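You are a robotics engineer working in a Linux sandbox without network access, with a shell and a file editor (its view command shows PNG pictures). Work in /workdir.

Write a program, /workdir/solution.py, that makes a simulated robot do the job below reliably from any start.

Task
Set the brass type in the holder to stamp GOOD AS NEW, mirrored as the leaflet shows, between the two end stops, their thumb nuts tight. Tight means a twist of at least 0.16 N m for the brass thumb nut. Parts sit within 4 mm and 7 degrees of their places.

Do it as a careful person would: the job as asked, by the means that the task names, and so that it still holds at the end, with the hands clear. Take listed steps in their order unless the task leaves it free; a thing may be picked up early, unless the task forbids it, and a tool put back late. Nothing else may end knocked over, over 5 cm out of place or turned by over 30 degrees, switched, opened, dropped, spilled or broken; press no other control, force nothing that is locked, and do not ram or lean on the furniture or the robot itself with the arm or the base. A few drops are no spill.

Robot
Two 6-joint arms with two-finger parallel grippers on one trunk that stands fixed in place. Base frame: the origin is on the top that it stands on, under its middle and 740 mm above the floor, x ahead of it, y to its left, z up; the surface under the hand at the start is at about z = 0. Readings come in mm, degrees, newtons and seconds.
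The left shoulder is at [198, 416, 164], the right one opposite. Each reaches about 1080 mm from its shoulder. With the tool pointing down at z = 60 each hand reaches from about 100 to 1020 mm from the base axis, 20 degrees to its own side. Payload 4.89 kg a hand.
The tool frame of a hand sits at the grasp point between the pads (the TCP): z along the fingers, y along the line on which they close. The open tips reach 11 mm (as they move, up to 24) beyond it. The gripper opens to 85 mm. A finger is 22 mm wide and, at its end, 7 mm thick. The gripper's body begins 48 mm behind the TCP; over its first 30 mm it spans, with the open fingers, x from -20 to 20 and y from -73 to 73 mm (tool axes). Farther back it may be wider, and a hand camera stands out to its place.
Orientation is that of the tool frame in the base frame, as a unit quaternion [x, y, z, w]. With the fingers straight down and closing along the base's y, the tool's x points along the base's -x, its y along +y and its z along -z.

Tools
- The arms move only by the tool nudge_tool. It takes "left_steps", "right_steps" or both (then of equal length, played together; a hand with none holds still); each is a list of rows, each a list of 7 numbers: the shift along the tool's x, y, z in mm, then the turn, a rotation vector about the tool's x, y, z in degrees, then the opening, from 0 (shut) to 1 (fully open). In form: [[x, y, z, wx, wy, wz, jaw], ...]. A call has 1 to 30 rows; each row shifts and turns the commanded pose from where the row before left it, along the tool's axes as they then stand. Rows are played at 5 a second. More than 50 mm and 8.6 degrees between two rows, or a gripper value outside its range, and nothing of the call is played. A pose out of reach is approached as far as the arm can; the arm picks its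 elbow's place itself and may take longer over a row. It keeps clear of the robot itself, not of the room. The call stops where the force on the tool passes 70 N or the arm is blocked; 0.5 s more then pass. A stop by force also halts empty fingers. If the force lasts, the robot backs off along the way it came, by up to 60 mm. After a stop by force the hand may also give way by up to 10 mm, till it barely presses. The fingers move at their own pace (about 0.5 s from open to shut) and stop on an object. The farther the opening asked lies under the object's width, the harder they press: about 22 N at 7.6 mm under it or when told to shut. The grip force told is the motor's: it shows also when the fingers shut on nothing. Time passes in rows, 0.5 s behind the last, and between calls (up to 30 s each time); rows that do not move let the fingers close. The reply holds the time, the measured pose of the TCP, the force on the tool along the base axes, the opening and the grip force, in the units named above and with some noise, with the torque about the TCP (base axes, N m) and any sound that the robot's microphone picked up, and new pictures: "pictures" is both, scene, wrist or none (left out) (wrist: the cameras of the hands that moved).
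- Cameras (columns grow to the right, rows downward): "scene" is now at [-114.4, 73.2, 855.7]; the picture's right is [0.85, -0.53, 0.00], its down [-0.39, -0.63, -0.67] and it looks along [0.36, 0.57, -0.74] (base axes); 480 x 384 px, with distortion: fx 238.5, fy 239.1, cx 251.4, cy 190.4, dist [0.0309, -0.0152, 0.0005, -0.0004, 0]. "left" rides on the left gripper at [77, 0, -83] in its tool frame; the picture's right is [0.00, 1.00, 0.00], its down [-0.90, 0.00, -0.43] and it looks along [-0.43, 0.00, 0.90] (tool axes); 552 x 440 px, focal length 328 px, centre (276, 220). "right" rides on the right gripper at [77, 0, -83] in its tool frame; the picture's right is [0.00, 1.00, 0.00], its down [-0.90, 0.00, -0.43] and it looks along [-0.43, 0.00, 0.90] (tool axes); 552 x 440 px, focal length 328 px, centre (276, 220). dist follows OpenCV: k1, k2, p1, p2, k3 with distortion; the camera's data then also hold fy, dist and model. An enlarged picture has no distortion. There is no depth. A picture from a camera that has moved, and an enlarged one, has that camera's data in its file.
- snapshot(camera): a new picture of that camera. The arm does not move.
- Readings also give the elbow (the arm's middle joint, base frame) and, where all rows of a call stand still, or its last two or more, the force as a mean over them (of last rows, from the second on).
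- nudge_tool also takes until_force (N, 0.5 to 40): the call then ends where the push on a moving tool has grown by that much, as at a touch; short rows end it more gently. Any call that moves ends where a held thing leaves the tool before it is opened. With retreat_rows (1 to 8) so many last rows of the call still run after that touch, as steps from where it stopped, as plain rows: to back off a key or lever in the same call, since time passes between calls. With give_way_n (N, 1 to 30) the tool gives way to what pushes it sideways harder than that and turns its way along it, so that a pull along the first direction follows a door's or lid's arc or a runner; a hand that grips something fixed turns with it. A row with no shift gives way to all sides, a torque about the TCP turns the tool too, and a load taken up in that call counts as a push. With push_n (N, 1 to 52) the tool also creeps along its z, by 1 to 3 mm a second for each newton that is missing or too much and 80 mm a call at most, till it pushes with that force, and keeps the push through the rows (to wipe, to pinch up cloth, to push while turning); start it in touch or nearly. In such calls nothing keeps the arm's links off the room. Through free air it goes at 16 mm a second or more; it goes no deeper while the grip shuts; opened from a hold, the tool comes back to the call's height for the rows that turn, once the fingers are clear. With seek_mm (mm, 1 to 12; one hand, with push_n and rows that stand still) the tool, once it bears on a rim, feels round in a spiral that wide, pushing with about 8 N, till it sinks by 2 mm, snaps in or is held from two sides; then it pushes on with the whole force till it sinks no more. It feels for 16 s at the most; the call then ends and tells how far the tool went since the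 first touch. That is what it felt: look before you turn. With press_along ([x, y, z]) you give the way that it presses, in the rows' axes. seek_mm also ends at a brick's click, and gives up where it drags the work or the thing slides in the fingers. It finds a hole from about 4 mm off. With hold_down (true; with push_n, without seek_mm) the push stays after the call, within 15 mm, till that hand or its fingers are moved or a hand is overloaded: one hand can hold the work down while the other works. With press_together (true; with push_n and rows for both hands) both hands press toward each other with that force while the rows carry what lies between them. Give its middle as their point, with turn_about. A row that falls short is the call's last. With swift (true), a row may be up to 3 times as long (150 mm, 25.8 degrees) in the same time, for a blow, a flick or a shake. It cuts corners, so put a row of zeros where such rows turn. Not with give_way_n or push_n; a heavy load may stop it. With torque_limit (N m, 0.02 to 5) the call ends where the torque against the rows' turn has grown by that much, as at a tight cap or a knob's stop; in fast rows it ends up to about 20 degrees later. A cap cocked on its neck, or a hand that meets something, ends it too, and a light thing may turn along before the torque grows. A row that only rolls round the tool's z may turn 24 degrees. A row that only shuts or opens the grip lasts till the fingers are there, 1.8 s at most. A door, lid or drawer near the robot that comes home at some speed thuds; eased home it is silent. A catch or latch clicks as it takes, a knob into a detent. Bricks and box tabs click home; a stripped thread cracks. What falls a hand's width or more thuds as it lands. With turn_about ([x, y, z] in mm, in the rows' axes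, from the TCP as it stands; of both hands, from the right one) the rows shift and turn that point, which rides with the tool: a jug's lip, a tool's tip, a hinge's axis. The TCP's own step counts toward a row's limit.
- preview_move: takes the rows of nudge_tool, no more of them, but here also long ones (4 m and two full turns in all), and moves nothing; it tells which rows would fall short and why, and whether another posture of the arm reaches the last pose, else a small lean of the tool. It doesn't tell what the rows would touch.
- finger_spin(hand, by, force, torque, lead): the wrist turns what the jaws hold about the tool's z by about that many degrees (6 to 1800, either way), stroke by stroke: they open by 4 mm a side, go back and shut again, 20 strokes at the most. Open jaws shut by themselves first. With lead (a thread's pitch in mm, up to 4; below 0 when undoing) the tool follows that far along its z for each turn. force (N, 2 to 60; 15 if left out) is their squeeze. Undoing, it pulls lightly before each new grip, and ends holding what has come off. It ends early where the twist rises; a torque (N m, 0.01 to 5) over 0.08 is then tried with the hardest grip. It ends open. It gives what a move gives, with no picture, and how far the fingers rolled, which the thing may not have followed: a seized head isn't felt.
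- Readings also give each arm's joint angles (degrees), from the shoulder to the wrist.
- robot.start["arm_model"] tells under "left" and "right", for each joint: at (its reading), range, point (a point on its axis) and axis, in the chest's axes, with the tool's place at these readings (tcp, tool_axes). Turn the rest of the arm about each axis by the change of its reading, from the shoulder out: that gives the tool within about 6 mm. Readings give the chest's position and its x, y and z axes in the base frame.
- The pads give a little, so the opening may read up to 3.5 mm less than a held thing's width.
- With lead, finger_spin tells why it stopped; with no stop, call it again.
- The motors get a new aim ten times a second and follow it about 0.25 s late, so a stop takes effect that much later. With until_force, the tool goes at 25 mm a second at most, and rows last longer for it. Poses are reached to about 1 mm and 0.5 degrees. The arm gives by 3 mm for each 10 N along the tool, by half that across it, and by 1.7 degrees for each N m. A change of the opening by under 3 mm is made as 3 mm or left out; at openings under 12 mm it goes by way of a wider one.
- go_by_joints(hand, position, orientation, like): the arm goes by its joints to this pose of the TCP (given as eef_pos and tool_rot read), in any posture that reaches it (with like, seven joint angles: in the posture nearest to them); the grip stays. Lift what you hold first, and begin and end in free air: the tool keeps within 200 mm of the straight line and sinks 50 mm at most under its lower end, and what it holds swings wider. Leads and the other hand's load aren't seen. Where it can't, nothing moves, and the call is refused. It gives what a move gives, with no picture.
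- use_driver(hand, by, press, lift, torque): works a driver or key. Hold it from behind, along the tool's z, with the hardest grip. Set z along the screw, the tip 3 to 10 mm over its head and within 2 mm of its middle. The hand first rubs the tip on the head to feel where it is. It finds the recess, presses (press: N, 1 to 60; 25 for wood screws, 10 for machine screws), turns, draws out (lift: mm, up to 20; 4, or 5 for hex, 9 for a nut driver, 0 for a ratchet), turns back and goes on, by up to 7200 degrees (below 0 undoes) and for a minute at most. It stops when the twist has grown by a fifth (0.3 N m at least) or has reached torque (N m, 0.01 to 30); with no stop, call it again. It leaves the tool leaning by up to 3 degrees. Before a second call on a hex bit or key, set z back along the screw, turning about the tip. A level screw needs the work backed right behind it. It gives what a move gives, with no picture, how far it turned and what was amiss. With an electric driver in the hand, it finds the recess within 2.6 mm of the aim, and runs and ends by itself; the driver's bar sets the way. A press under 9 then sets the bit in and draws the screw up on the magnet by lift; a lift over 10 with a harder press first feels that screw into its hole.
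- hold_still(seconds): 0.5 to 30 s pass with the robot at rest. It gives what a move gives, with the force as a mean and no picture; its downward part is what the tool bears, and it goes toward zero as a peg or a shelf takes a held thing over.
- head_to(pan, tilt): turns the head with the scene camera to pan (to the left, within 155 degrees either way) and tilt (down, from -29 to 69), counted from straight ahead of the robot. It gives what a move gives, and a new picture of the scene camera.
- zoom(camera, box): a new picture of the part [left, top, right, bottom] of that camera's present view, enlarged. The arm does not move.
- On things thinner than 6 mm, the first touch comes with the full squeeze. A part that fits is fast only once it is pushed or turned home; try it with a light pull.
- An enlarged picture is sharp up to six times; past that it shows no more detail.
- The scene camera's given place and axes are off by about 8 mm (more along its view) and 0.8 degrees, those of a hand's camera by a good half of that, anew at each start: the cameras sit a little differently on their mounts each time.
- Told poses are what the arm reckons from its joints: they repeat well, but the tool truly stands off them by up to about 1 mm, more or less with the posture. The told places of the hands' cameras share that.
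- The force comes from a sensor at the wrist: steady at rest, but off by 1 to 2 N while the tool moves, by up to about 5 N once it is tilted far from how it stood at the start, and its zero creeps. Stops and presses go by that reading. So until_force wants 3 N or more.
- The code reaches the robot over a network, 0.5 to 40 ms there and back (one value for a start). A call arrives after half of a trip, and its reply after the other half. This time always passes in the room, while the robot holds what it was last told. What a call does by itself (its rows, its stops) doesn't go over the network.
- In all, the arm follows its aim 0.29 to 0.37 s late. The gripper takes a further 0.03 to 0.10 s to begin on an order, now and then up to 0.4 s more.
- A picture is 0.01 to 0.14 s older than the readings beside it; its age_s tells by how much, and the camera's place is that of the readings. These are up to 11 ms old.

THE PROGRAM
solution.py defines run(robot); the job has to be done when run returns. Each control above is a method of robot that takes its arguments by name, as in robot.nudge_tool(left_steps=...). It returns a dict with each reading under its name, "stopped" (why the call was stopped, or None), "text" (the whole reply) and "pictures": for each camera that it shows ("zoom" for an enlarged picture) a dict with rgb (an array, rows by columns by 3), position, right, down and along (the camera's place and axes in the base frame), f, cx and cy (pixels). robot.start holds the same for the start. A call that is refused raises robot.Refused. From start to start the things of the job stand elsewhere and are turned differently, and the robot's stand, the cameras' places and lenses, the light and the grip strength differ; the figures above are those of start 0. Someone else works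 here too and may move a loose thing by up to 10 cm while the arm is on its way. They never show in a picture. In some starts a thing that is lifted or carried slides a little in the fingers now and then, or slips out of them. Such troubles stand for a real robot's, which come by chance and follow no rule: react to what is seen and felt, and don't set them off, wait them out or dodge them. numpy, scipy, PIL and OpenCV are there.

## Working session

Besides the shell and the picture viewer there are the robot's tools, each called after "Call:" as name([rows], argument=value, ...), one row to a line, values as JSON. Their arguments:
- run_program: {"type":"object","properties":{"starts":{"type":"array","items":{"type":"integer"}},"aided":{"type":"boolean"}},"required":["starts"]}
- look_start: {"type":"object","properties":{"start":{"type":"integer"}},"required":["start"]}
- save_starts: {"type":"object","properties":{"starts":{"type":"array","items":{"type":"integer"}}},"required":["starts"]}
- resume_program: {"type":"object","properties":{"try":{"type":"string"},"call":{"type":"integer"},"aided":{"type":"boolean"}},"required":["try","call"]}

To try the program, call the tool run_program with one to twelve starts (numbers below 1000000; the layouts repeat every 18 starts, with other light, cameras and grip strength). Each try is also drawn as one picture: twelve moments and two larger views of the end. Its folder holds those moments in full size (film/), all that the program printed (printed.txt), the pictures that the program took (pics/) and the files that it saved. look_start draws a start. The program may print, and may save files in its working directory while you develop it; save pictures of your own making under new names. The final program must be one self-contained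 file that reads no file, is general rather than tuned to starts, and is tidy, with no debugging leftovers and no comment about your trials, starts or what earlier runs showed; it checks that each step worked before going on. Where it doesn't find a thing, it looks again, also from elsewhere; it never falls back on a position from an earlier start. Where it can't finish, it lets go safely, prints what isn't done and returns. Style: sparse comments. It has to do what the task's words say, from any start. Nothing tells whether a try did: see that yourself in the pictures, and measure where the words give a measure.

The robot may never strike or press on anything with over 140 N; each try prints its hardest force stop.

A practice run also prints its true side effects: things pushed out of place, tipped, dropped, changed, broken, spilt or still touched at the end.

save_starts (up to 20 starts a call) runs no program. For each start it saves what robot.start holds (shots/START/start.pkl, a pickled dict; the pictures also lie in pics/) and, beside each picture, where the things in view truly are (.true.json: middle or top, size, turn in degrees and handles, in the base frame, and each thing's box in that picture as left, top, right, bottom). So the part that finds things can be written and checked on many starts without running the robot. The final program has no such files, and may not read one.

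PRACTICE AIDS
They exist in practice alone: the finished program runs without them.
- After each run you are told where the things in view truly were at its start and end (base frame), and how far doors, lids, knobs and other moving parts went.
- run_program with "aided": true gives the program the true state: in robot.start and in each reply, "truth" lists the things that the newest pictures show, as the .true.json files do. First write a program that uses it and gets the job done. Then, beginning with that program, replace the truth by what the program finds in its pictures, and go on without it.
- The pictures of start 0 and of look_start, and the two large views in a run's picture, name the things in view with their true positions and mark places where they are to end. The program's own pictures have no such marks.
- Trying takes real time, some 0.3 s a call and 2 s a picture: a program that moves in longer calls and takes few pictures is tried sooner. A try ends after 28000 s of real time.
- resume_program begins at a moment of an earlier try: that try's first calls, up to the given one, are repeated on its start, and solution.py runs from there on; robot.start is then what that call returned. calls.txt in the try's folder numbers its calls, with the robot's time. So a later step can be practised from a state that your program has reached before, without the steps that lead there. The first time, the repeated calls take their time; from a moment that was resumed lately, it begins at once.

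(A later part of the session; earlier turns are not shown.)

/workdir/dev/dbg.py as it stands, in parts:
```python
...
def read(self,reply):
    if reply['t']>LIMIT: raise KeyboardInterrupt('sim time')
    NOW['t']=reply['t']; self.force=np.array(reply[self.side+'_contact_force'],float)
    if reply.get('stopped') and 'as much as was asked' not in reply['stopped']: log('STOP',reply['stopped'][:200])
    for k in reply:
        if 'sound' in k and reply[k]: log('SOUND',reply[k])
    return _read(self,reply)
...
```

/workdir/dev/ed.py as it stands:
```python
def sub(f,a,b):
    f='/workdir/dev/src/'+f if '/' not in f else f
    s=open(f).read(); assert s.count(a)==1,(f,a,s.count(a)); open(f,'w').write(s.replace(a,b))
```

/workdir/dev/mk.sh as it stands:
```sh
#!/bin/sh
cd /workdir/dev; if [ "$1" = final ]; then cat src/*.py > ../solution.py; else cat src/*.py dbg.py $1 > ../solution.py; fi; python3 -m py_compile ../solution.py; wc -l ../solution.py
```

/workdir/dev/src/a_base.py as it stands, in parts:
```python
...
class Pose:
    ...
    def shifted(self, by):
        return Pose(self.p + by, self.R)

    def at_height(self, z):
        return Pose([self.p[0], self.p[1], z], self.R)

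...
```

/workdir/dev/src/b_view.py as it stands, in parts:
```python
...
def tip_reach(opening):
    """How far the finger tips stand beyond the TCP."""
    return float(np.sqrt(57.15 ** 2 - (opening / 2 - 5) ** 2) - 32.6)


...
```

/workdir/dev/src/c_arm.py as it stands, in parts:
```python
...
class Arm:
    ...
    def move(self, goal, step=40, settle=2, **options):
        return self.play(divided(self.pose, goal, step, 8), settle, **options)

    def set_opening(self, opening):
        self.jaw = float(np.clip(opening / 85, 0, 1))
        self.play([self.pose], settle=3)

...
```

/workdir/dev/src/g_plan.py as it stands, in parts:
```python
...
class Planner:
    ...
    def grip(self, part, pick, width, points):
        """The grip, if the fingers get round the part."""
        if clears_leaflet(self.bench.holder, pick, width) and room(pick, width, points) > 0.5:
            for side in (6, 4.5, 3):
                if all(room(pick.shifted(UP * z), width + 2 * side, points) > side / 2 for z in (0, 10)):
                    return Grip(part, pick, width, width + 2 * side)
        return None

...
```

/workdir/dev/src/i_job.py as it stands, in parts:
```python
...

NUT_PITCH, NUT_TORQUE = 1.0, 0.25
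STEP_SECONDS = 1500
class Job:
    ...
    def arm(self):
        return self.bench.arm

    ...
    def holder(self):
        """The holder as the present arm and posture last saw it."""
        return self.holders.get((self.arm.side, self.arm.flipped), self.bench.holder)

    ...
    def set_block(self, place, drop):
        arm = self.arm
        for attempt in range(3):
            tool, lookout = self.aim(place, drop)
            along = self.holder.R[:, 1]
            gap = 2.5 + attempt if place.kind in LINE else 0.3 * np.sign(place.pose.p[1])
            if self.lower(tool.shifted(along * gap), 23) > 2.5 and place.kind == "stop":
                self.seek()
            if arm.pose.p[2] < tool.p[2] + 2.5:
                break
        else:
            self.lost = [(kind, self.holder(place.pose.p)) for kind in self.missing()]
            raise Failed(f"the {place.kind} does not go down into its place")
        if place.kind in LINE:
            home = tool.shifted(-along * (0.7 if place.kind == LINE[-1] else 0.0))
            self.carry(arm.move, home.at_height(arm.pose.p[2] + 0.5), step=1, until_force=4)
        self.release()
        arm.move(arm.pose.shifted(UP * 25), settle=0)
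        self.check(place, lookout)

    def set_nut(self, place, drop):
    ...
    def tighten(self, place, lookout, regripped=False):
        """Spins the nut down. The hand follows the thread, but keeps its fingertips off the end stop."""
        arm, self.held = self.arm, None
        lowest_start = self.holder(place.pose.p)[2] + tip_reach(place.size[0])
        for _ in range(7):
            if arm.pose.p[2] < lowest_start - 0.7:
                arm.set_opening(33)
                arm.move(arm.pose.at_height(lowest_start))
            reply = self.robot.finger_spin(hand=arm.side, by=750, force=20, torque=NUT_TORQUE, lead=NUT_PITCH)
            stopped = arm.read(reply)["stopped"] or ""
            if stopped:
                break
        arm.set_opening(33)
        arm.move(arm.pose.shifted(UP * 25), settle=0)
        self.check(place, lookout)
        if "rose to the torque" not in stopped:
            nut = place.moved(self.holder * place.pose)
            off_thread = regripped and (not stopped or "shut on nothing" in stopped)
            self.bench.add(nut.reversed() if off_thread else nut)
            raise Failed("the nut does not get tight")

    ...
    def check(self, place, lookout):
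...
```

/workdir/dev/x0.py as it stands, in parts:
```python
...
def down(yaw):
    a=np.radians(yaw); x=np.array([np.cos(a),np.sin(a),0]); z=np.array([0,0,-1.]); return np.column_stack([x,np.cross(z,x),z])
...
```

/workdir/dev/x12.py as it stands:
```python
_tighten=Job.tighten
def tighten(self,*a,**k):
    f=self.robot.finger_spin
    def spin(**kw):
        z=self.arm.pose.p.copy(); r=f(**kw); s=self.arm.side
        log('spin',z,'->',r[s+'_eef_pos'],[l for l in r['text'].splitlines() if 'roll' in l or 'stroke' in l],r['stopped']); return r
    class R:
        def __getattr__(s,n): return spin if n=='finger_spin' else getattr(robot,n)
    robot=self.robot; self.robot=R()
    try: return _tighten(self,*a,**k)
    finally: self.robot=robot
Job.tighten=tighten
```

Call:
resume_program(try="042_start163", call=603)

```text
start 163: the program ran to its end; ended at 984 s after 17 calls; force stops 0; side effects: type nut0 is still touched; picture: runs/051_start163/film.png
truly, at the start (base frame, mm): letter g type middle [321.0, 410.0, 20.0], turned -78.0 degrees; letter o type middle [193.0, -152.0, 20.0], turned -84.0 degrees; letter o type middle [363.0, 474.0, 20.0], turned -78.0 degrees; letter d type middle [260.0, -104.0, 20.0], turned -66.0 degrees; letter s type middle [301.0, -140.0, 20.0], turned -84.0 degrees; letter n type middle [282.0, 406.0, 20.0], turned -82.0 degrees; letter e type middle [247.0, -146.0, 20.0], turned -84.0 degrees; letter w type middle [310.0, 463.0, 20.0], turned -78.0 degrees; black end stop middle [453.0, -13.0, 6.0], turned 9.0 degrees; black end stop middle [401.0, 225.0, 6.0], turned 116.0 degrees; brass thumb nut middle [448.0, 104.0, 6.0], turned -82.0 degrees; brass thumb nut middle [391.0, 74.0, 6.0],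 turned 97.0 degrees; leaflet middle [607.0, 228.0, 133.0], turned -93.0 degrees; letter l type middle [348.0, -80.0, 20.0], turned -84.0 degrees; type board middle [342.0, 442.0, 6.0], turned -78.0 degrees; dark heel lift middle [369.0, -244.0, 5.0], turned -80.0 degrees
truly, at the end (base frame, mm): letter g type middle [309.0, 65.0, 34.0], turned -90.0 degrees; letter o type middle [309.0, 104.0, 34.0], turned -90.0 degrees; letter o type middle [309.0, 84.0, 34.0], turned 90.0 degrees; letter d type middle [309.0, 123.0, 34.0], turned -90.0 degrees; letter n type middle [309.0, 196.0, 34.0], turned -90.0 degrees; letter e type middle [309.0, 211.0, 34.0], turned -90.0 degrees; letter w type middle [309.0, 231.0, 34.0], turned -90.0 degrees; black end stop middle [309.0, 30.0, 28.0], turned -90.0 degrees; black end stop middle [309.0, 271.0, 28.0], turned 90.0 degrees; brass thumb nut middle [309.0, 283.0, 38.0], turned -17.0 degrees; brass thumb nut middle [309.0, 17.0, 38.0], turned -176.0 degrees; type board middle [342.0, 442.0, 6.0], turned -78.0 degrees; leaflet middle [607.0, 228.0, 133.0], turned -93.0 degrees; letter l type middle [348.0, -80.0, 20.0], turned -84.0 degrees; black rubber heel tip middle [459.0, -329.0, 5.0], turned -90.0 degrees; pale heel lift middle [369.0, -329.0, 5.0], turned -88.0 degrees
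965 [310.1, 282.6, 60.7] [0.11, 0.07, -0.01] 34.5 0.0 -33.0 the twist at the wrist rose to the torque asked for | ['fingers rolled: 104.0', 'strokes: 3']
967 [310.1, 282.6, 60.8] [-0.03, 0.19, 0.1] 23.1 26.8 -32.9 None | []
[(-31.5, -0.06), (-30.0, 0.06), (-28.5, 0.08), (-26.7, -0.02), (-25.1, 0.06), (-24.0, 0.04), (-22.5, -0.03), (-21.2, -0.11), (-19.6, -0.05), (-18.4, -0.28), (-16.8, -0.16), (-15.3, -0.13), (-14.0, -0.07), (-12.1, -0.07)]
```

```bash
cd /workdir/dev; python3 - <<'E'
from ed import sub
s=open('src/i_job.py').read()
a=s.index('        """Spins the nut down.'); b=s.index('        arm.move(arm.pose.shifted(UP * 25), settle=0)\n        self.check(place, lookout)\n        if "rose')
s=s[:a]+'''        """Spins the nut down, with the fingertips just above the end stop for a deep grip.
        Pads that slip at the first torque have done what they can, so the last rounds ask for less."""
        arm, self.held = self.arm, None
        arm.jaw = 35 / 85
        height = self.holder(place.pose.p)[2] + tip_reach(place.size[0]) - 2.3
        for torque in NUT_TORQUES:
            lead = NUT_PITCH if arm.pose.p[2] > height + 3 else 0.1
            reply = self.robot.finger_spin(hand=arm.side, by=750, force=20, torque=torque, lead=lead)
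            stopped = arm.read(reply)["stopped"] or ""
            if stopped:
                break
            arm.move(arm.pose.at_height(height))
        arm.set_opening(33)
'''+s[b:]
s=s.replace('NUT_PITCH, NUT_TORQUE = 1.0, 0.25','NUT_PITCH, NUT_TORQUES = 1.0, [0.25, 0.25, 0.25, 0.25, 0.22, 0.2, 0.18, 0.18]')
open('src/i_job.py','w').write(s)
E
grep -n -A24 "def tighten" src/i_job.py; ./mk.sh x12.py;  awk 'length>120' src/*.py
```

```text
331:    def tighten(self, place, lookout, regripped=False):
332-        """Spins the nut down, with the fingertips just above the end stop for a deep grip.
333-        Pads that slip at the first torque have done what they can, so the last rounds ask for less."""
334-        arm, self.held = self.arm, None
335-        arm.jaw = 35 / 85
336-        height = self.holder(place.pose.p)[2] + tip_reach(place.size[0]) - 2.3
337-        for torque in NUT_TORQUES:
338-            lead = NUT_PITCH if arm.pose.p[2] > height + 3 else 0.1
339-            reply = self.robot.finger_spin(hand=arm.side, by=750, force=20, torque=torque, lead=lead)
340-            stopped = arm.read(reply)["stopped"] or ""
341-            if stopped:
342-                break
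343-            arm.move(arm.pose.at_height(height))
344-        arm.set_opening(33)
345-        arm.move(arm.pose.shifted(UP * 25), settle=0)
346-        self.check(place, lookout)
347-        if "rose to the torque" not in stopped:
348-            nut = place.moved(self.holder * place.pose)
349-            off_thread = regripped and (not stopped or "shut on nothing" in stopped)
350-            self.bench.add(nut.reversed() if off_thread else nut)
351-            raise Failed("the nut does not get tight")
352-
353-    def seated(self, place, view):
354-        part = place.moved(self.holder * place.pose)
355-        boxes = [Box(self.holder * p.pose, p.size - 0.5) for p in self.bench.placed if p is not place]
2246 ../solution.py
```

Call:
run_program(starts=[173,163,158,174,175,176,177])

```text
start 173: the program ran to its end; ended at 1043 s after 591 calls; force stops 0; side effects: none; picture: runs/052_start173/film.png
truly, at the start (base frame, mm): letter g type middle [245.0, 353.0, 20.0], turned -89.0 degrees; letter o type middle [254.0, -189.0, 20.0], turned -95.0 degrees; letter o type middle [298.0, 408.0, 20.0], turned -89.0 degrees; letter d type middle [316.0, -153.0, 20.0], turned -42.0 degrees; letter s type middle [362.0, -197.0, 20.0], turned -95.0 degrees; letter e type middle [308.0, -193.0, 20.0], turned -95.0 degrees; black end stop middle [397.0, 10.0, 6.0], turned 87.0 degrees; black end stop middle [364.0, 222.0, 6.0], turned 97.0 degrees; brass thumb nut middle [335.0, 58.0, 6.0], turned -111.0 degrees; brass thumb nut middle [342.0, 161.0, 6.0], turned -70.0 degrees; letter l type middle [420.0, -148.0, 20.0], turned -95.0 degrees; leaflet middle [583.0, 100.0, 133.0], turned -90.0 degrees; type board middle [337.0, -168.0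, 6.0], turned -95.0 degrees; black rubber heel tip middle [409.0, -379.0, 5.0], turned -90.0 degrees; leaflet middle [583.0, -540.0, 133.0], turned -90.0 degrees; dark heel lift middle [319.0, -294.0, 5.0], turned -80.0 degrees
truly, at the end (base frame, mm): letter g type middle [259.0, 14.0, 34.0], turned -90.0 degrees; letter o type middle [259.0, 54.0, 34.0], turned -90.0 degrees; letter o type middle [259.0, 34.0, 34.0], turned -90.0 degrees; letter d type middle [259.0, 73.0, 34.0], turned -90.0 degrees; blank type space middle [259.0, 132.0, 32.0], turned 90.0 degrees; letter a type middle [259.0, 103.0, 34.0], turned -90.0 degrees; letter s type middle [259.0, 119.0, 34.0], turned -90.0 degrees; blank type space middle [259.0, 88.0, 32.0], turned 90.0 degrees; letter n type middle [259.0, 146.0, 34.0], turned -90.0 degrees; letter e type middle [259.0, 161.0, 34.0], turned -90.0 degrees; letter w type middle [259.0, 181.0, 34.0], turned -90.0 degrees; black end stop middle [259.0, 220.0, 28.0], turned 90.0 degrees; black end stop middle [259.0, -20.0, 28.0], turned -90.0 degrees; brass thumb nut middle [259.0, 233.0, 38.0], turned -33.0 degrees; brass thumb nut middle [259.0, -33.0, 38.0], turned 16.0 degrees; letter m type middle [258.0, -135.0, 20.0], turned -95.0 degrees

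start 163: the program ran to its end; ended at 848 s after 499 calls; force stops 0; side effects: none; picture: runs/052_start163/film.png
truly, at the start (base frame, mm): letter g type middle [321.0, 410.0, 20.0], turned -78.0 degrees; letter o type middle [193.0, -152.0, 20.0], turned -84.0 degrees; letter o type middle [363.0, 474.0, 20.0], turned -78.0 degrees; letter d type middle [260.0, -104.0, 20.0], turned -66.0 degrees; letter s type middle [301.0, -140.0, 20.0], turned -84.0 degrees; letter n type middle [282.0, 406.0, 20.0], turned -82.0 degrees; letter e type middle [247.0, -146.0, 20.0], turned -84.0 degrees; letter w type middle [310.0, 463.0, 20.0], turned -78.0 degrees; black end stop middle [453.0, -13.0, 6.0], turned 9.0 degrees; black end stop middle [401.0, 225.0, 6.0], turned 116.0 degrees; brass thumb nut middle [448.0, 104.0, 6.0], turned -82.0 degrees; brass thumb nut middle [391.0, 74.0, 6.0], turned 97.0 degrees; leaflet middle [607.0, 228.0, 133.0], turned -93.0 degrees; letter l type middle [348.0, -80.0, 20.0], turned -84.0 degrees; type board middle [342.0, 442.0, 6.0], turned -78.0 degrees; dark heel lift middle [369.0, -244.0, 5.0], turned -80.0 degrees
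truly, at the end (base frame, mm): letter g type middle [309.0, 65.0, 34.0], turned -90.0 degrees; letter o type middle [309.0, 84.0, 34.0], turned -90.0 degrees; letter o type middle [309.0, 104.0, 34.0], turned 90.0 degrees; letter d type middle [309.0, 123.0, 34.0], turned -90.0 degrees; blank type space middle [309.0, 181.0, 32.0], turned -90.0 degrees; letter a type middle [309.0, 153.0, 34.0], turned -90.0 degrees; letter s type middle [309.0, 168.0, 34.0], turned -90.0 degrees; blank type space middle [309.0, 138.0, 32.0], turned -90.0 degrees; letter n type middle [309.0, 196.0, 34.0], turned -90.0 degrees; letter w type middle [309.0, 231.0, 34.0], turned -90.0 degrees; black end stop middle [309.0, 30.0, 27.0], turned -90.0 degrees; black end stop middle [309.0, 271.0, 28.0], turned 90.0 degrees; brass thumb nut middle [309.0, 283.0, 38.0], turned 2.0 degrees; brass thumb nut middle [309.0, 17.0, 38.0], turned 152.0 degrees; letter l type middle [348.0, -80.0, 20.0], turned -84.0 degrees; type board middle [271.0, -116.0, 6.0], turned -84.0 degrees

start 158: the program ran to its end; ended at 854 s after 517 calls; force stops 0; side effects: none; picture: runs/052_start158/film.png
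truly, at the start (base frame, mm): letter g type middle [176.0, 841.0, 20.0], turned -82.0 degrees; letter o type middle [215.0, 316.0, 20.0], turned -94.0 degrees; letter o type middle [221.0, 902.0, 20.0], turned -82.0 degrees; letter d type middle [273.0, 366.0, 20.0], turned -94.0 degrees; blank type space middle [176.0, 687.0, 10.0], turned 67.0 degrees; letter a type middle [115.0, 887.0, 20.0], turned -82.0 degrees; letter s type middle [323.0, 308.0, 20.0], turned -94.0 degrees; blank type space middle [345.0, 686.0, 10.0], turned 121.0 degrees; letter n type middle [122.0, 834.0, 20.0], turned -82.0 degrees; letter e type middle [281.0, 325.0, 20.0], turned -51.0 degrees; letter w type middle [168.0, 895.0, 20.0], turned -82.0 degrees; black end stop middle [398.0, 728.0, 6.0], turned 113.0 degrees; brass thumb nut middle [391.0, 570.0, 6.0], turned -113.0 degrees; brass thumb nut middle [330.0, 600.0, 6.0], turned -52.0 degrees; black rubber heel tip middle [409.0, 121.0, 5.0], turned -90.0 degrees; leaflet middle [583.0, -40.0, 133.0], turned -90.0 degrees
truly, at the end (base frame, mm): letter g type middle [259.0, 514.0, 34.0], turned -90.0 degrees; letter o type middle [259.0, 554.0, 34.0], turned 90.0 degrees; letter o type middle [259.0, 534.0, 34.0], turned 90.0 degrees; letter d type middle [259.0, 573.0, 34.0], turned -90.0 degrees; blank type space middle [259.0, 588.0, 32.0], turned 90.0 degrees; letter a type middle [259.0, 603.0, 34.0], turned -90.0 degrees; letter s type middle [259.0, 618.0, 34.0], turned -90.0 degrees; blank type space middle [259.0, 631.0, 32.0], turned 90.0 degrees; brass thumb nut middle [259.0, 733.0, 38.0], turned -39.0 degrees; type board middle [298.0, 337.0, 6.0], turned -94.0 degrees; leaflet middle [569.0, 677.0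, 133.0], turned -86.0 degrees; dark heel lift middle [319.0, 206.0, 5.0], turned -80.0 degrees; cracked heel lift middle [229.0, 206.0, 5.0], turned -78.0 degrees; pale heel lift middle [319.0, 121.0, 5.0], turned -88.0 degrees; new heel lift middle [229.0, 121.0, 5.0], turned -96.0 degrees

start 174: the program ran to its end; ended at 847 s after 517 calls; force stops 0; side effects: none; picture: runs/052_start174/film.png
truly, at the start (base frame, mm): letter g type middle [298.0, 370.0, 20.0], turned -82.0 degrees; letter o type middle [249.0, -176.0, 20.0], turned -83.0 degrees; letter o type middle [344.0, 431.0, 20.0], turned -82.0 degrees; letter d type middle [296.0, -116.0, 20.0], turned -83.0 degrees; letter s type middle [356.0, -164.0, 20.0], turned -83.0 degrees; letter n type middle [244.0, 363.0, 20.0], turned -82.0 degrees; letter e type middle [286.0, -156.0, 20.0], turned -178.0 degrees; letter w type middle [290.0, 423.0, 20.0], turned -82.0 degrees; black end stop middle [420.0, 4.0, 6.0], turned 1.0 degrees; black end stop middle [395.0, 219.0, 6.0], turned -177.0 degrees; brass thumb nut middle [423.0, 103.0, 6.0], turned -83.0 degrees; letter l type middle [403.0, -104.0, 20.0], turned -83.0 degrees; leaflet middle [590.0, 92.0, 133.0], turned -95.0 degrees; type board middle [321.0, 400.0, 6.0], turned -82.0 degrees; dark heel lift middle [369.0, -294.0, 5.0], turned -80.0 degrees; type board middle [326.0, -140.0, 6.0], turned -83.0 degrees
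truly, at the end (base frame, mm): letter g type middle [309.0, 14.0, 34.0], turned -90.0 degrees; letter o type middle [309.0, 34.0, 34.0], turned -90.0 degrees; letter o type middle [309.0, 54.0, 34.0], turned 90.0 degrees; letter d type middle [309.0, 73.0, 34.0], turned -90.0 degrees; blank type space middle [309.0, 131.0, 32.0], turned -90.0 degrees; letter a type middle [309.0, 102.0, 34.0], turned -90.0 degrees; letter s type middle [309.0, 118.0, 34.0], turned -90.0 degrees; blank type space middle [309.0, 88.0, 32.0], turned 90.0 degrees; letter n type middle [309.0, 145.0, 34.0], turned -90.0 degrees; letter e type middle [309.0, 161.0, 34.0], turned -90.0 degrees; letter w type middle [309.0, 180.0, 34.0], turned -90.0 degrees; black end stop middle [309.0, -20.0, 27.0], turned -90.0 degrees; black end stop middle [309.0, 221.0, 28.0], turned 90.0 degrees; brass thumb nut middle [309.0, -33.0, 38.0], turned -2.0 degrees; brass thumb nut middle [309.0, 233.0, 38.0], turned 160.0 degrees; letter l type middle [403.0, -104.0, 20.0], turned -83.0 degrees

start 175: the program ran to its end; ended at 938 s after 614 calls; force stops 0; side effects: none; picture: runs/052_start175/film.png
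truly, at the start (base frame, mm): letter g type middle [268.0, 343.0, 20.0], turned -1.0 degrees; letter o type middle [224.0, -176.0, 20.0], turned -99.0 degrees; letter o type middle [303.0, 394.0, 20.0], turned 29.0 degrees; letter d type middle [287.0, -131.0, 20.0], turned -99.0 degrees; letter a type middle [197.0, 399.0, 20.0], turned -84.0 degrees; letter s type middle [331.0, -193.0, 20.0], turned -99.0 degrees; blank type space middle [210.0, -281.0, 20.0], turned 50.0 degrees; letter n type middle [221.0, 342.0, 20.0], turned -93.0 degrees; letter e type middle [278.0, -184.0, 20.0], turned -99.0 degrees; letter w type middle [251.0, 405.0, 20.0], turned -84.0 degrees; black end stop middle [341.0, 8.0, 6.0], turned 176.0 degrees; black end stop middle [422.0, 172.0, 6.0], turned -176.0 degrees; brass thumb nut middle [331.0, 171.0, 6.0], turned -68.0 degrees; brass thumb nut middle [369.0, 91.0, 6.0], turned -8.0 degrees; leaflet middle [576.0, 69.0, 133.0], turned -88.0 degrees; type board middle [309.0, -162.0, 6.0], turned -99.0 degrees
truly, at the end (base frame, mm): letter g type middle [259.0, 14.0, 34.0], turned -90.0 degrees; letter o type middle [259.0, 34.0, 34.0], turned -90.0 degrees; letter o type middle [259.0, 54.0, 34.0], turned 90.0 degrees; letter d type middle [259.0, 73.0, 34.0], turned -90.0 degrees; blank type space middle [259.0, 132.0, 32.0], turned -90.0 degrees; letter a type middle [259.0, 103.0, 34.0], turned -90.0 degrees; letter s type middle [259.0, 119.0, 34.0], turned -90.0 degrees; blank type space middle [259.0, 89.0, 32.0], turned 90.0 degrees; letter n type middle [259.0, 146.0, 34.0], turned -90.0 degrees; letter e type middle [259.0, 161.0, 34.0], turned -90.0 degrees; letter w type middle [259.0, 181.0, 34.0], turned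 -90.0 degrees; black end stop middle [258.0, -21.0, 27.0], turned -90.0 degrees; black end stop middle [259.0, 221.0, 27.0], turned 89.0 degrees; brass thumb nut middle [259.0, -33.0, 38.0], turned -9.0 degrees; brass thumb nut middle [259.0, 233.0, 38.0], turned 32.0 degrees; letter m type middle [233.0, -122.0, 20.0], turned -99.0 degrees

start 176: the program ran to its end; ended at 946 s after 621 calls; force stops 0; side effects: none; picture: runs/052_start176/film.png
truly, at the start (base frame, mm): letter g type middle [176.0, 841.0, 20.0], turned -82.0 degrees; letter o type middle [215.0, 316.0, 20.0], turned -94.0 degrees; letter o type middle [222.0, 902.0, 20.0], turned -82.0 degrees; letter d type middle [273.0, 366.0, 20.0], turned -94.0 degrees; blank type space middle [176.0, 687.0, 10.0], turned 67.0 degrees; letter a type middle [115.0, 887.0, 20.0], turned -82.0 degrees; letter s type middle [323.0, 308.0, 20.0], turned -94.0 degrees; blank type space middle [345.0, 686.0, 10.0], turned 121.0 degrees; letter n type middle [122.0, 834.0, 20.0], turned -82.0 degrees; letter e type middle [281.0, 325.0, 20.0], turned -51.0 degrees; letter w type middle [168.0, 895.0, 20.0], turned -82.0 degrees; black end stop middle [398.0, 728.0, 6.0], turned 113.0 degrees; brass thumb nut middle [391.0, 570.0, 6.0], turned -113.0 degrees; brass thumb nut middle [330.0, 600.0, 6.0], turned -52.0 degrees; letter i type middle [229.0, 849.0, 20.0], turned -82.0 degrees; type board middle [199.0, 872.0, 6.0], turned -82.0 degrees
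truly, at the end (base frame, mm): letter g type middle [259.0, 514.0, 34.0], turned -90.0 degrees; letter o type middle [260.0, 554.0, 34.0], turned 90.0 degrees; letter o type middle [260.0, 534.0, 34.0], turned -90.0 degrees; letter d type middle [259.0, 573.0, 34.0], turned -90.0 degrees; blank type space middle [259.0, 632.0, 32.0], turned 90.0 degrees; letter a type middle [259.0, 603.0, 34.0], turned -90.0 degrees; letter s type middle [260.0, 619.0, 34.0], turned -90.0 degrees; blank type space middle [259.0, 588.0, 32.0], turned 90.0 degrees; letter n type middle [259.0, 646.0, 34.0], turned -90.0 degrees; letter e type middle [259.0, 661.0, 34.0], turned -90.0 degrees; letter w type middle [259.0, 681.0, 34.0], turned -90.0 degrees; black end stop middle [260.0, 721.0, 27.0], turned 90.0 degrees; brass thumb nut middle [259.0, 733.0, 38.0], turned -27.0 degrees; type board middle [298.0, 337.0, 6.0], turned -94.0 degrees; leaflet middle [569.0, 677.0, 133.0], turned -86.0 degrees; dark heel lift middle [319.0, 206.0, 5.0], turned -80.0 degrees

start 177: the program ran to its end; ended at 972 s after 581 calls; force stops 0; side effects: none; picture: runs/052_start177/film.png
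truly, at the start (base frame, mm): letter g type middle [226.0, 609.0, 20.0], turned 161.0 degrees; letter o type middle [151.0, 131.0, 20.0], turned -115.0 degrees; letter o type middle [257.0, 656.0, 20.0], turned -79.0 degrees; letter d type middle [235.0, 137.0, 20.0], turned -129.0 degrees; letter a type middle [155.0, 647.0, 20.0], turned 108.0 degrees; letter s type middle [249.0, 86.0, 20.0], turned -115.0 degrees; blank type space middle [446.0, 339.0, 10.0], turned 23.0 degrees; letter e type middle [209.0, 91.0, 20.0], turned 35.0 degrees; letter w type middle [215.0, 654.0, 20.0], turned -121.0 degrees; black end stop middle [450.0, 197.0, 6.0], turned -78.0 degrees; black end stop middle [415.0, 494.0, 6.0], turned 82.0 degrees; brass thumb nut middle [435.0, 294.0, 6.0], turned -76.0 degrees; brass thumb nut middle [434.0, 391.0, 6.0], turned 170.0 degrees; knurled cap nut middle [269.0, 823.0, 15.0], turned -90.0 degrees; brass binding bar middle [349.0, 823.0, 12.0], turned -90.0 degrees; black leather sample middle [322.0, 905.0, 19.0], turned -90.0 degrees
truly, at the end (base frame, mm): letter g type middle [309.0, 265.0, 34.0], turned -90.0 degrees; letter o type middle [309.0, 284.0, 34.0], turned -90.0 degrees; letter o type middle [309.0, 304.0, 34.0], turned 90.0 degrees; letter d type middle [309.0, 323.0, 34.0], turned -90.0 degrees; blank type space middle [309.0, 382.0, 32.0], turned -90.0 degrees; letter a type middle [309.0, 353.0, 34.0], turned -90.0 degrees; letter s type middle [309.0, 369.0, 34.0], turned -90.0 degrees; blank type space middle [309.0, 339.0, 32.0], turned 90.0 degrees; letter n type middle [309.0, 396.0, 34.0], turned -90.0 degrees; letter e type middle [309.0, 411.0, 34.0], turned -90.0 degrees; letter w type middle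 [310.0, 431.0, 34.0], turned -90.0 degrees; black end stop middle [309.0, 230.0, 28.0], turned -90.0 degrees; black end stop middle [309.0, 471.0, 28.0], turned 90.0 degrees; brass thumb nut middle [309.0, 483.0, 38.0], turned 36.0 degrees; brass thumb nut middle [309.0, 217.0, 38.0], turned -106.0 degrees; letter l type middle [321.0, 113.0, 20.0], turned -115.0 degrees
```

```bash
cd /workdir; for d in runs/052_*; do echo $d; grep -E "spin|PRINT|STOP|SOUND|end real" $d/log.txt | grep -v "STOP the twist" | sed "s/the twist at the wrist rose to the torque asked for/TORQUE/; s/'fingers rolled: //; s/'strokes: //" | cut -c1-150; done
```

```text
runs/052_start158
 132 spin [259.7 466.5  66. ] -> [260.0, 466.4, 63.4] [750.0', 6'] None
 182 spin [260.  466.5  60.2] -> [259.0, 466.3, 58.2] [750.0', 6'] None
 232 spin [259.3 466.4  60.3] -> [259.7, 466.3, 57.8] [702.0', 7'] TORQUE
 664 spin [259.8 733.5  66.8] -> [259.6, 733.0, 63.7] [750.0', 6'] None
 722 spin [259.6 733.   60.7] -> [260.0, 733.2, 59.0] [750.0', 6'] None
 774 spin [259.9 733.1  60. ] -> [259.7, 733.3, 58.7] [660.0', 7'] TORQUE
 854 end real 763.5 104
runs/052_start163
 128 STOP stopped in row 3 (left hand): it sank and bears again, or is held from two sides; the commanded pose is now the measured one
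 128 spin [309.1  18.3  65.3] -> [309.2, 17.2, 63.1] [750.0', 5'] None
 171 spin [309.4  17.   60.6] -> [309.0, 17.1, 59.6] [750.0', 5'] None
 222 spin [309.   17.1  59.6] -> [309.0, 16.7, 57.7] [649.0', 6'] TORQUE
 680 spin [309.5 283.8  66. ] -> [309.4, 283.2, 63.1] [750.0', 5'] None
 723 spin [309.3 283.5  61. ] -> [310.3, 283.8, 59.1] [750.0', 5'] None
 772 spin [310.2 283.5  61.1] -> [309.5, 283.7, 59.1] [691.0', 6'] TORQUE
 848 end real 723.6 100
runs/052_start173
 128 spin [259.1 -33.   65.8] -> [259.0, -33.3, 63.7] [750.0', 5'] None
 171 spin [259.1 -33.   60.6] -> [258.6, -32.6, 59.5] [750.0', 5'] None
 221 spin [258.7 -32.7  60.4] -> [259.4, -33.2, 58.6] [750.0', 5'] None
 274 spin [259.5 -33.2  60.8] -> [259.1, -33.4, 60.4] [241.0', 4'] TORQUE
 597 PRINT the fingers do not get round the N
 786 spin [258.9 234.8  66.4] -> [258.8, 233.6, 64.0] [750.0', 6'] None
 838 spin [258.7 233.5  61.1] -> [259.2, 234.3, 59.0] [750.0', 6'] None
 890 spin [259.  234.2  60.9] -> [258.8, 234.3, 59.6] [750.0', 6'] None
 942 spin [258.6 234.4  60.8] -> [259.1, 234.4, 60.9] [533.0', 10'] None
1017 spin [259.3 234.4  59.7] -> [259.0, 234.3, 60.0] [0.0', 2'] TORQUE
1043 end real 876.9 113
runs/052_start174
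 119 spin [309.3 -31.7  66.3] -> [309.3, -33.1, 64.0] [750.0', 5'] None
 160 spin [309.5 -33.1  61.1] -> [309.7, -32.8, 59.4] [750.0', 5'] None
 211 spin [309.9 -32.8  60.6] -> [309.9, -32.2, 58.6] [683.0', 6'] TORQUE
 680 spin [309.1 233.8  65.9] -> [309.1, 233.9, 63.4] [750.0', 6'] None
 731 spin [309.2 233.8  60.2] -> [309.3, 234.2, 58.1] [750.0', 6'] None
 782 spin [309.2 234.1  61.1] -> [309.2, 234.4, 59.1] [625.0', 6'] TORQUE
 846 end real 752.7 117
runs/052_start175
 118 spin [258.4 -32.2  65.5] -> [258.5, -32.7, 62.8] [750.0', 5'] None
 160 spin [258.7 -32.7  60.6] -> [258.7, -33.0, 59.1] [750.0', 5'] None
 210 spin [258.8 -33.   60. ] -> [258.8, -32.8, 57.7] [678.0', 6'] TORQUE
 334 STOP stopped in row 4 (right hand): the held thing left the tool; the commanded pose is now the measured one
 334 PRINT the O slipped out of the fingers
 545 STOP stopped in row 8 (right hand): the held thing left the tool; the commanded pose is now the measured one
 545 PRINT the A slipped out of the fingers
 766 spin [259.1 233.2  66. ] -> [259.1, 233.5, 65.0] [750.0', 6'] None
 816 spin [259.  233.4  59.8] -> [258.8, 233.6, 57.3] [750.0', 6'] None
 870 spin [258.9 233.5  60.7] -> [258.8, 233.2, 58.1] [661.0', 7'] TORQUE
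 938 end real 845.9 127
runs/052_start176
 124 spin [259.  467.2  65.5] -> [259.4, 467.0, 63.4] [750.0', 6'] None
 173 spin [259.4 467.1  60.5] -> [259.3, 466.5, 59.0] [750.0', 6'] None
 225 spin [259.2 466.6  59.6] -> [259.5, 467.0, 57.6] [661.0', 7'] TORQUE
 557 STOP stopped in row 4 (left hand): the held thing left the tool; the commanded pose is now the measured one
 557 PRINT the N slipped out of the fingers
 660 STOP stopped in row 4 (left hand): the held thing left the tool; the commanded pose is now the measured one
 660 PRINT the stop slipped out of the fingers
 778 spin [259.  732.8  66. ] -> [259.2, 733.3, 62.6] [750.0', 6'] None
 829 spin [259.2 733.3  60.5] -> [258.9, 733.4, 59.4] [750.0', 6'] None
 878 spin [258.9 733.5  60.3] -> [259.0, 733.8, 58.9] [661.0', 7'] TORQUE
 946 end real 823.5 137
runs/052_start177
 120 spin [308.5 216.9  66. ] -> [308.7, 217.1, 63.7] [750.0', 5'] None
 163 spin [308.9 216.9  59.7] -> [308.4, 216.8, 58.6] [750.0', 5'] None
 215 spin [308.3 216.8  59.5] -> [309.3, 217.0, 57.9] [677.0', 7'] TORQUE
 778 STOP stopped in row 3 (left hand): it sank and bears again, or is held from two sides; the commanded pose is now the measured one
 778 spin [308.9 483.3  69.2] -> [308.6, 483.1, 65.5] [750.0', 6'] None
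 838 spin [308.6 483.2  61.1] -> [309.0, 483.6, 59.6] [750.0', 6'] None
 891 spin [309.1 483.6  60.5] -> [308.5, 483.9, 58.8] [671.0', 7'] TORQUE
 972 end real 820.3 117
```

```bash
cd /workdir/dev; python3 - <<'E'
from ed import sub
sub('i_job.py','''        arm.jaw = 35 / 85
        height = self.holder(place.pose.p)[2] + tip_reach(place.size[0]) - 2.3
        for torque in NUT_TORQUES:
            lead = NUT_PITCH if arm.pose.p[2] > height + 3 else 0.1
            reply = self.robot.finger_spin(hand=arm.side, by=750, force=20, torque=torque, lead=lead)
            stopped = arm.read(reply)["stopped"] or ""
            if stopped:
                break
            arm.move(arm.pose.at_height(height))
''','''        height = self.holder(place.pose.p)[2] + tip_reach(place.size[0]) - 1.6
        for n, torque in enumerate(NUT_TORQUES):
            if n or regripped:
                arm.set_opening(35)
                arm.move(arm.pose.at_height(height))
            reply = self.robot.finger_spin(hand=arm.side, by=450, force=20, torque=torque, lead=NUT_PITCH)
            stopped = arm.read(reply)["stopped"] or ""
            if stopped:
                break
''')
sub('i_job.py','[0.25, 0.25, 0.25, 0.25, 0.22, 0.2, 0.18, 0.18]','[0.25] * 7 + [0.22, 0.2, 0.18, 0.18]')
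E
cat x7.py; (cat x12.py) > x13.py; ./mk.sh x12.py;  awk 'length>120' src/*.py
```

```text
_do2=Job.do_step
def do2(self,place):
    if place is self.steps[1]:
        b=self.bench; nuts=b.candidates('nut')
        for n in nuts[1:]: b.parts.remove(n)
        b.add(nuts[0].reversed()); log('FORCED nut flip')
    return _do2(self,place)
Job.do_step=do2
SLIP=0.04; RNG=np.random.default_rng(31)
2246 ../solution.py
```

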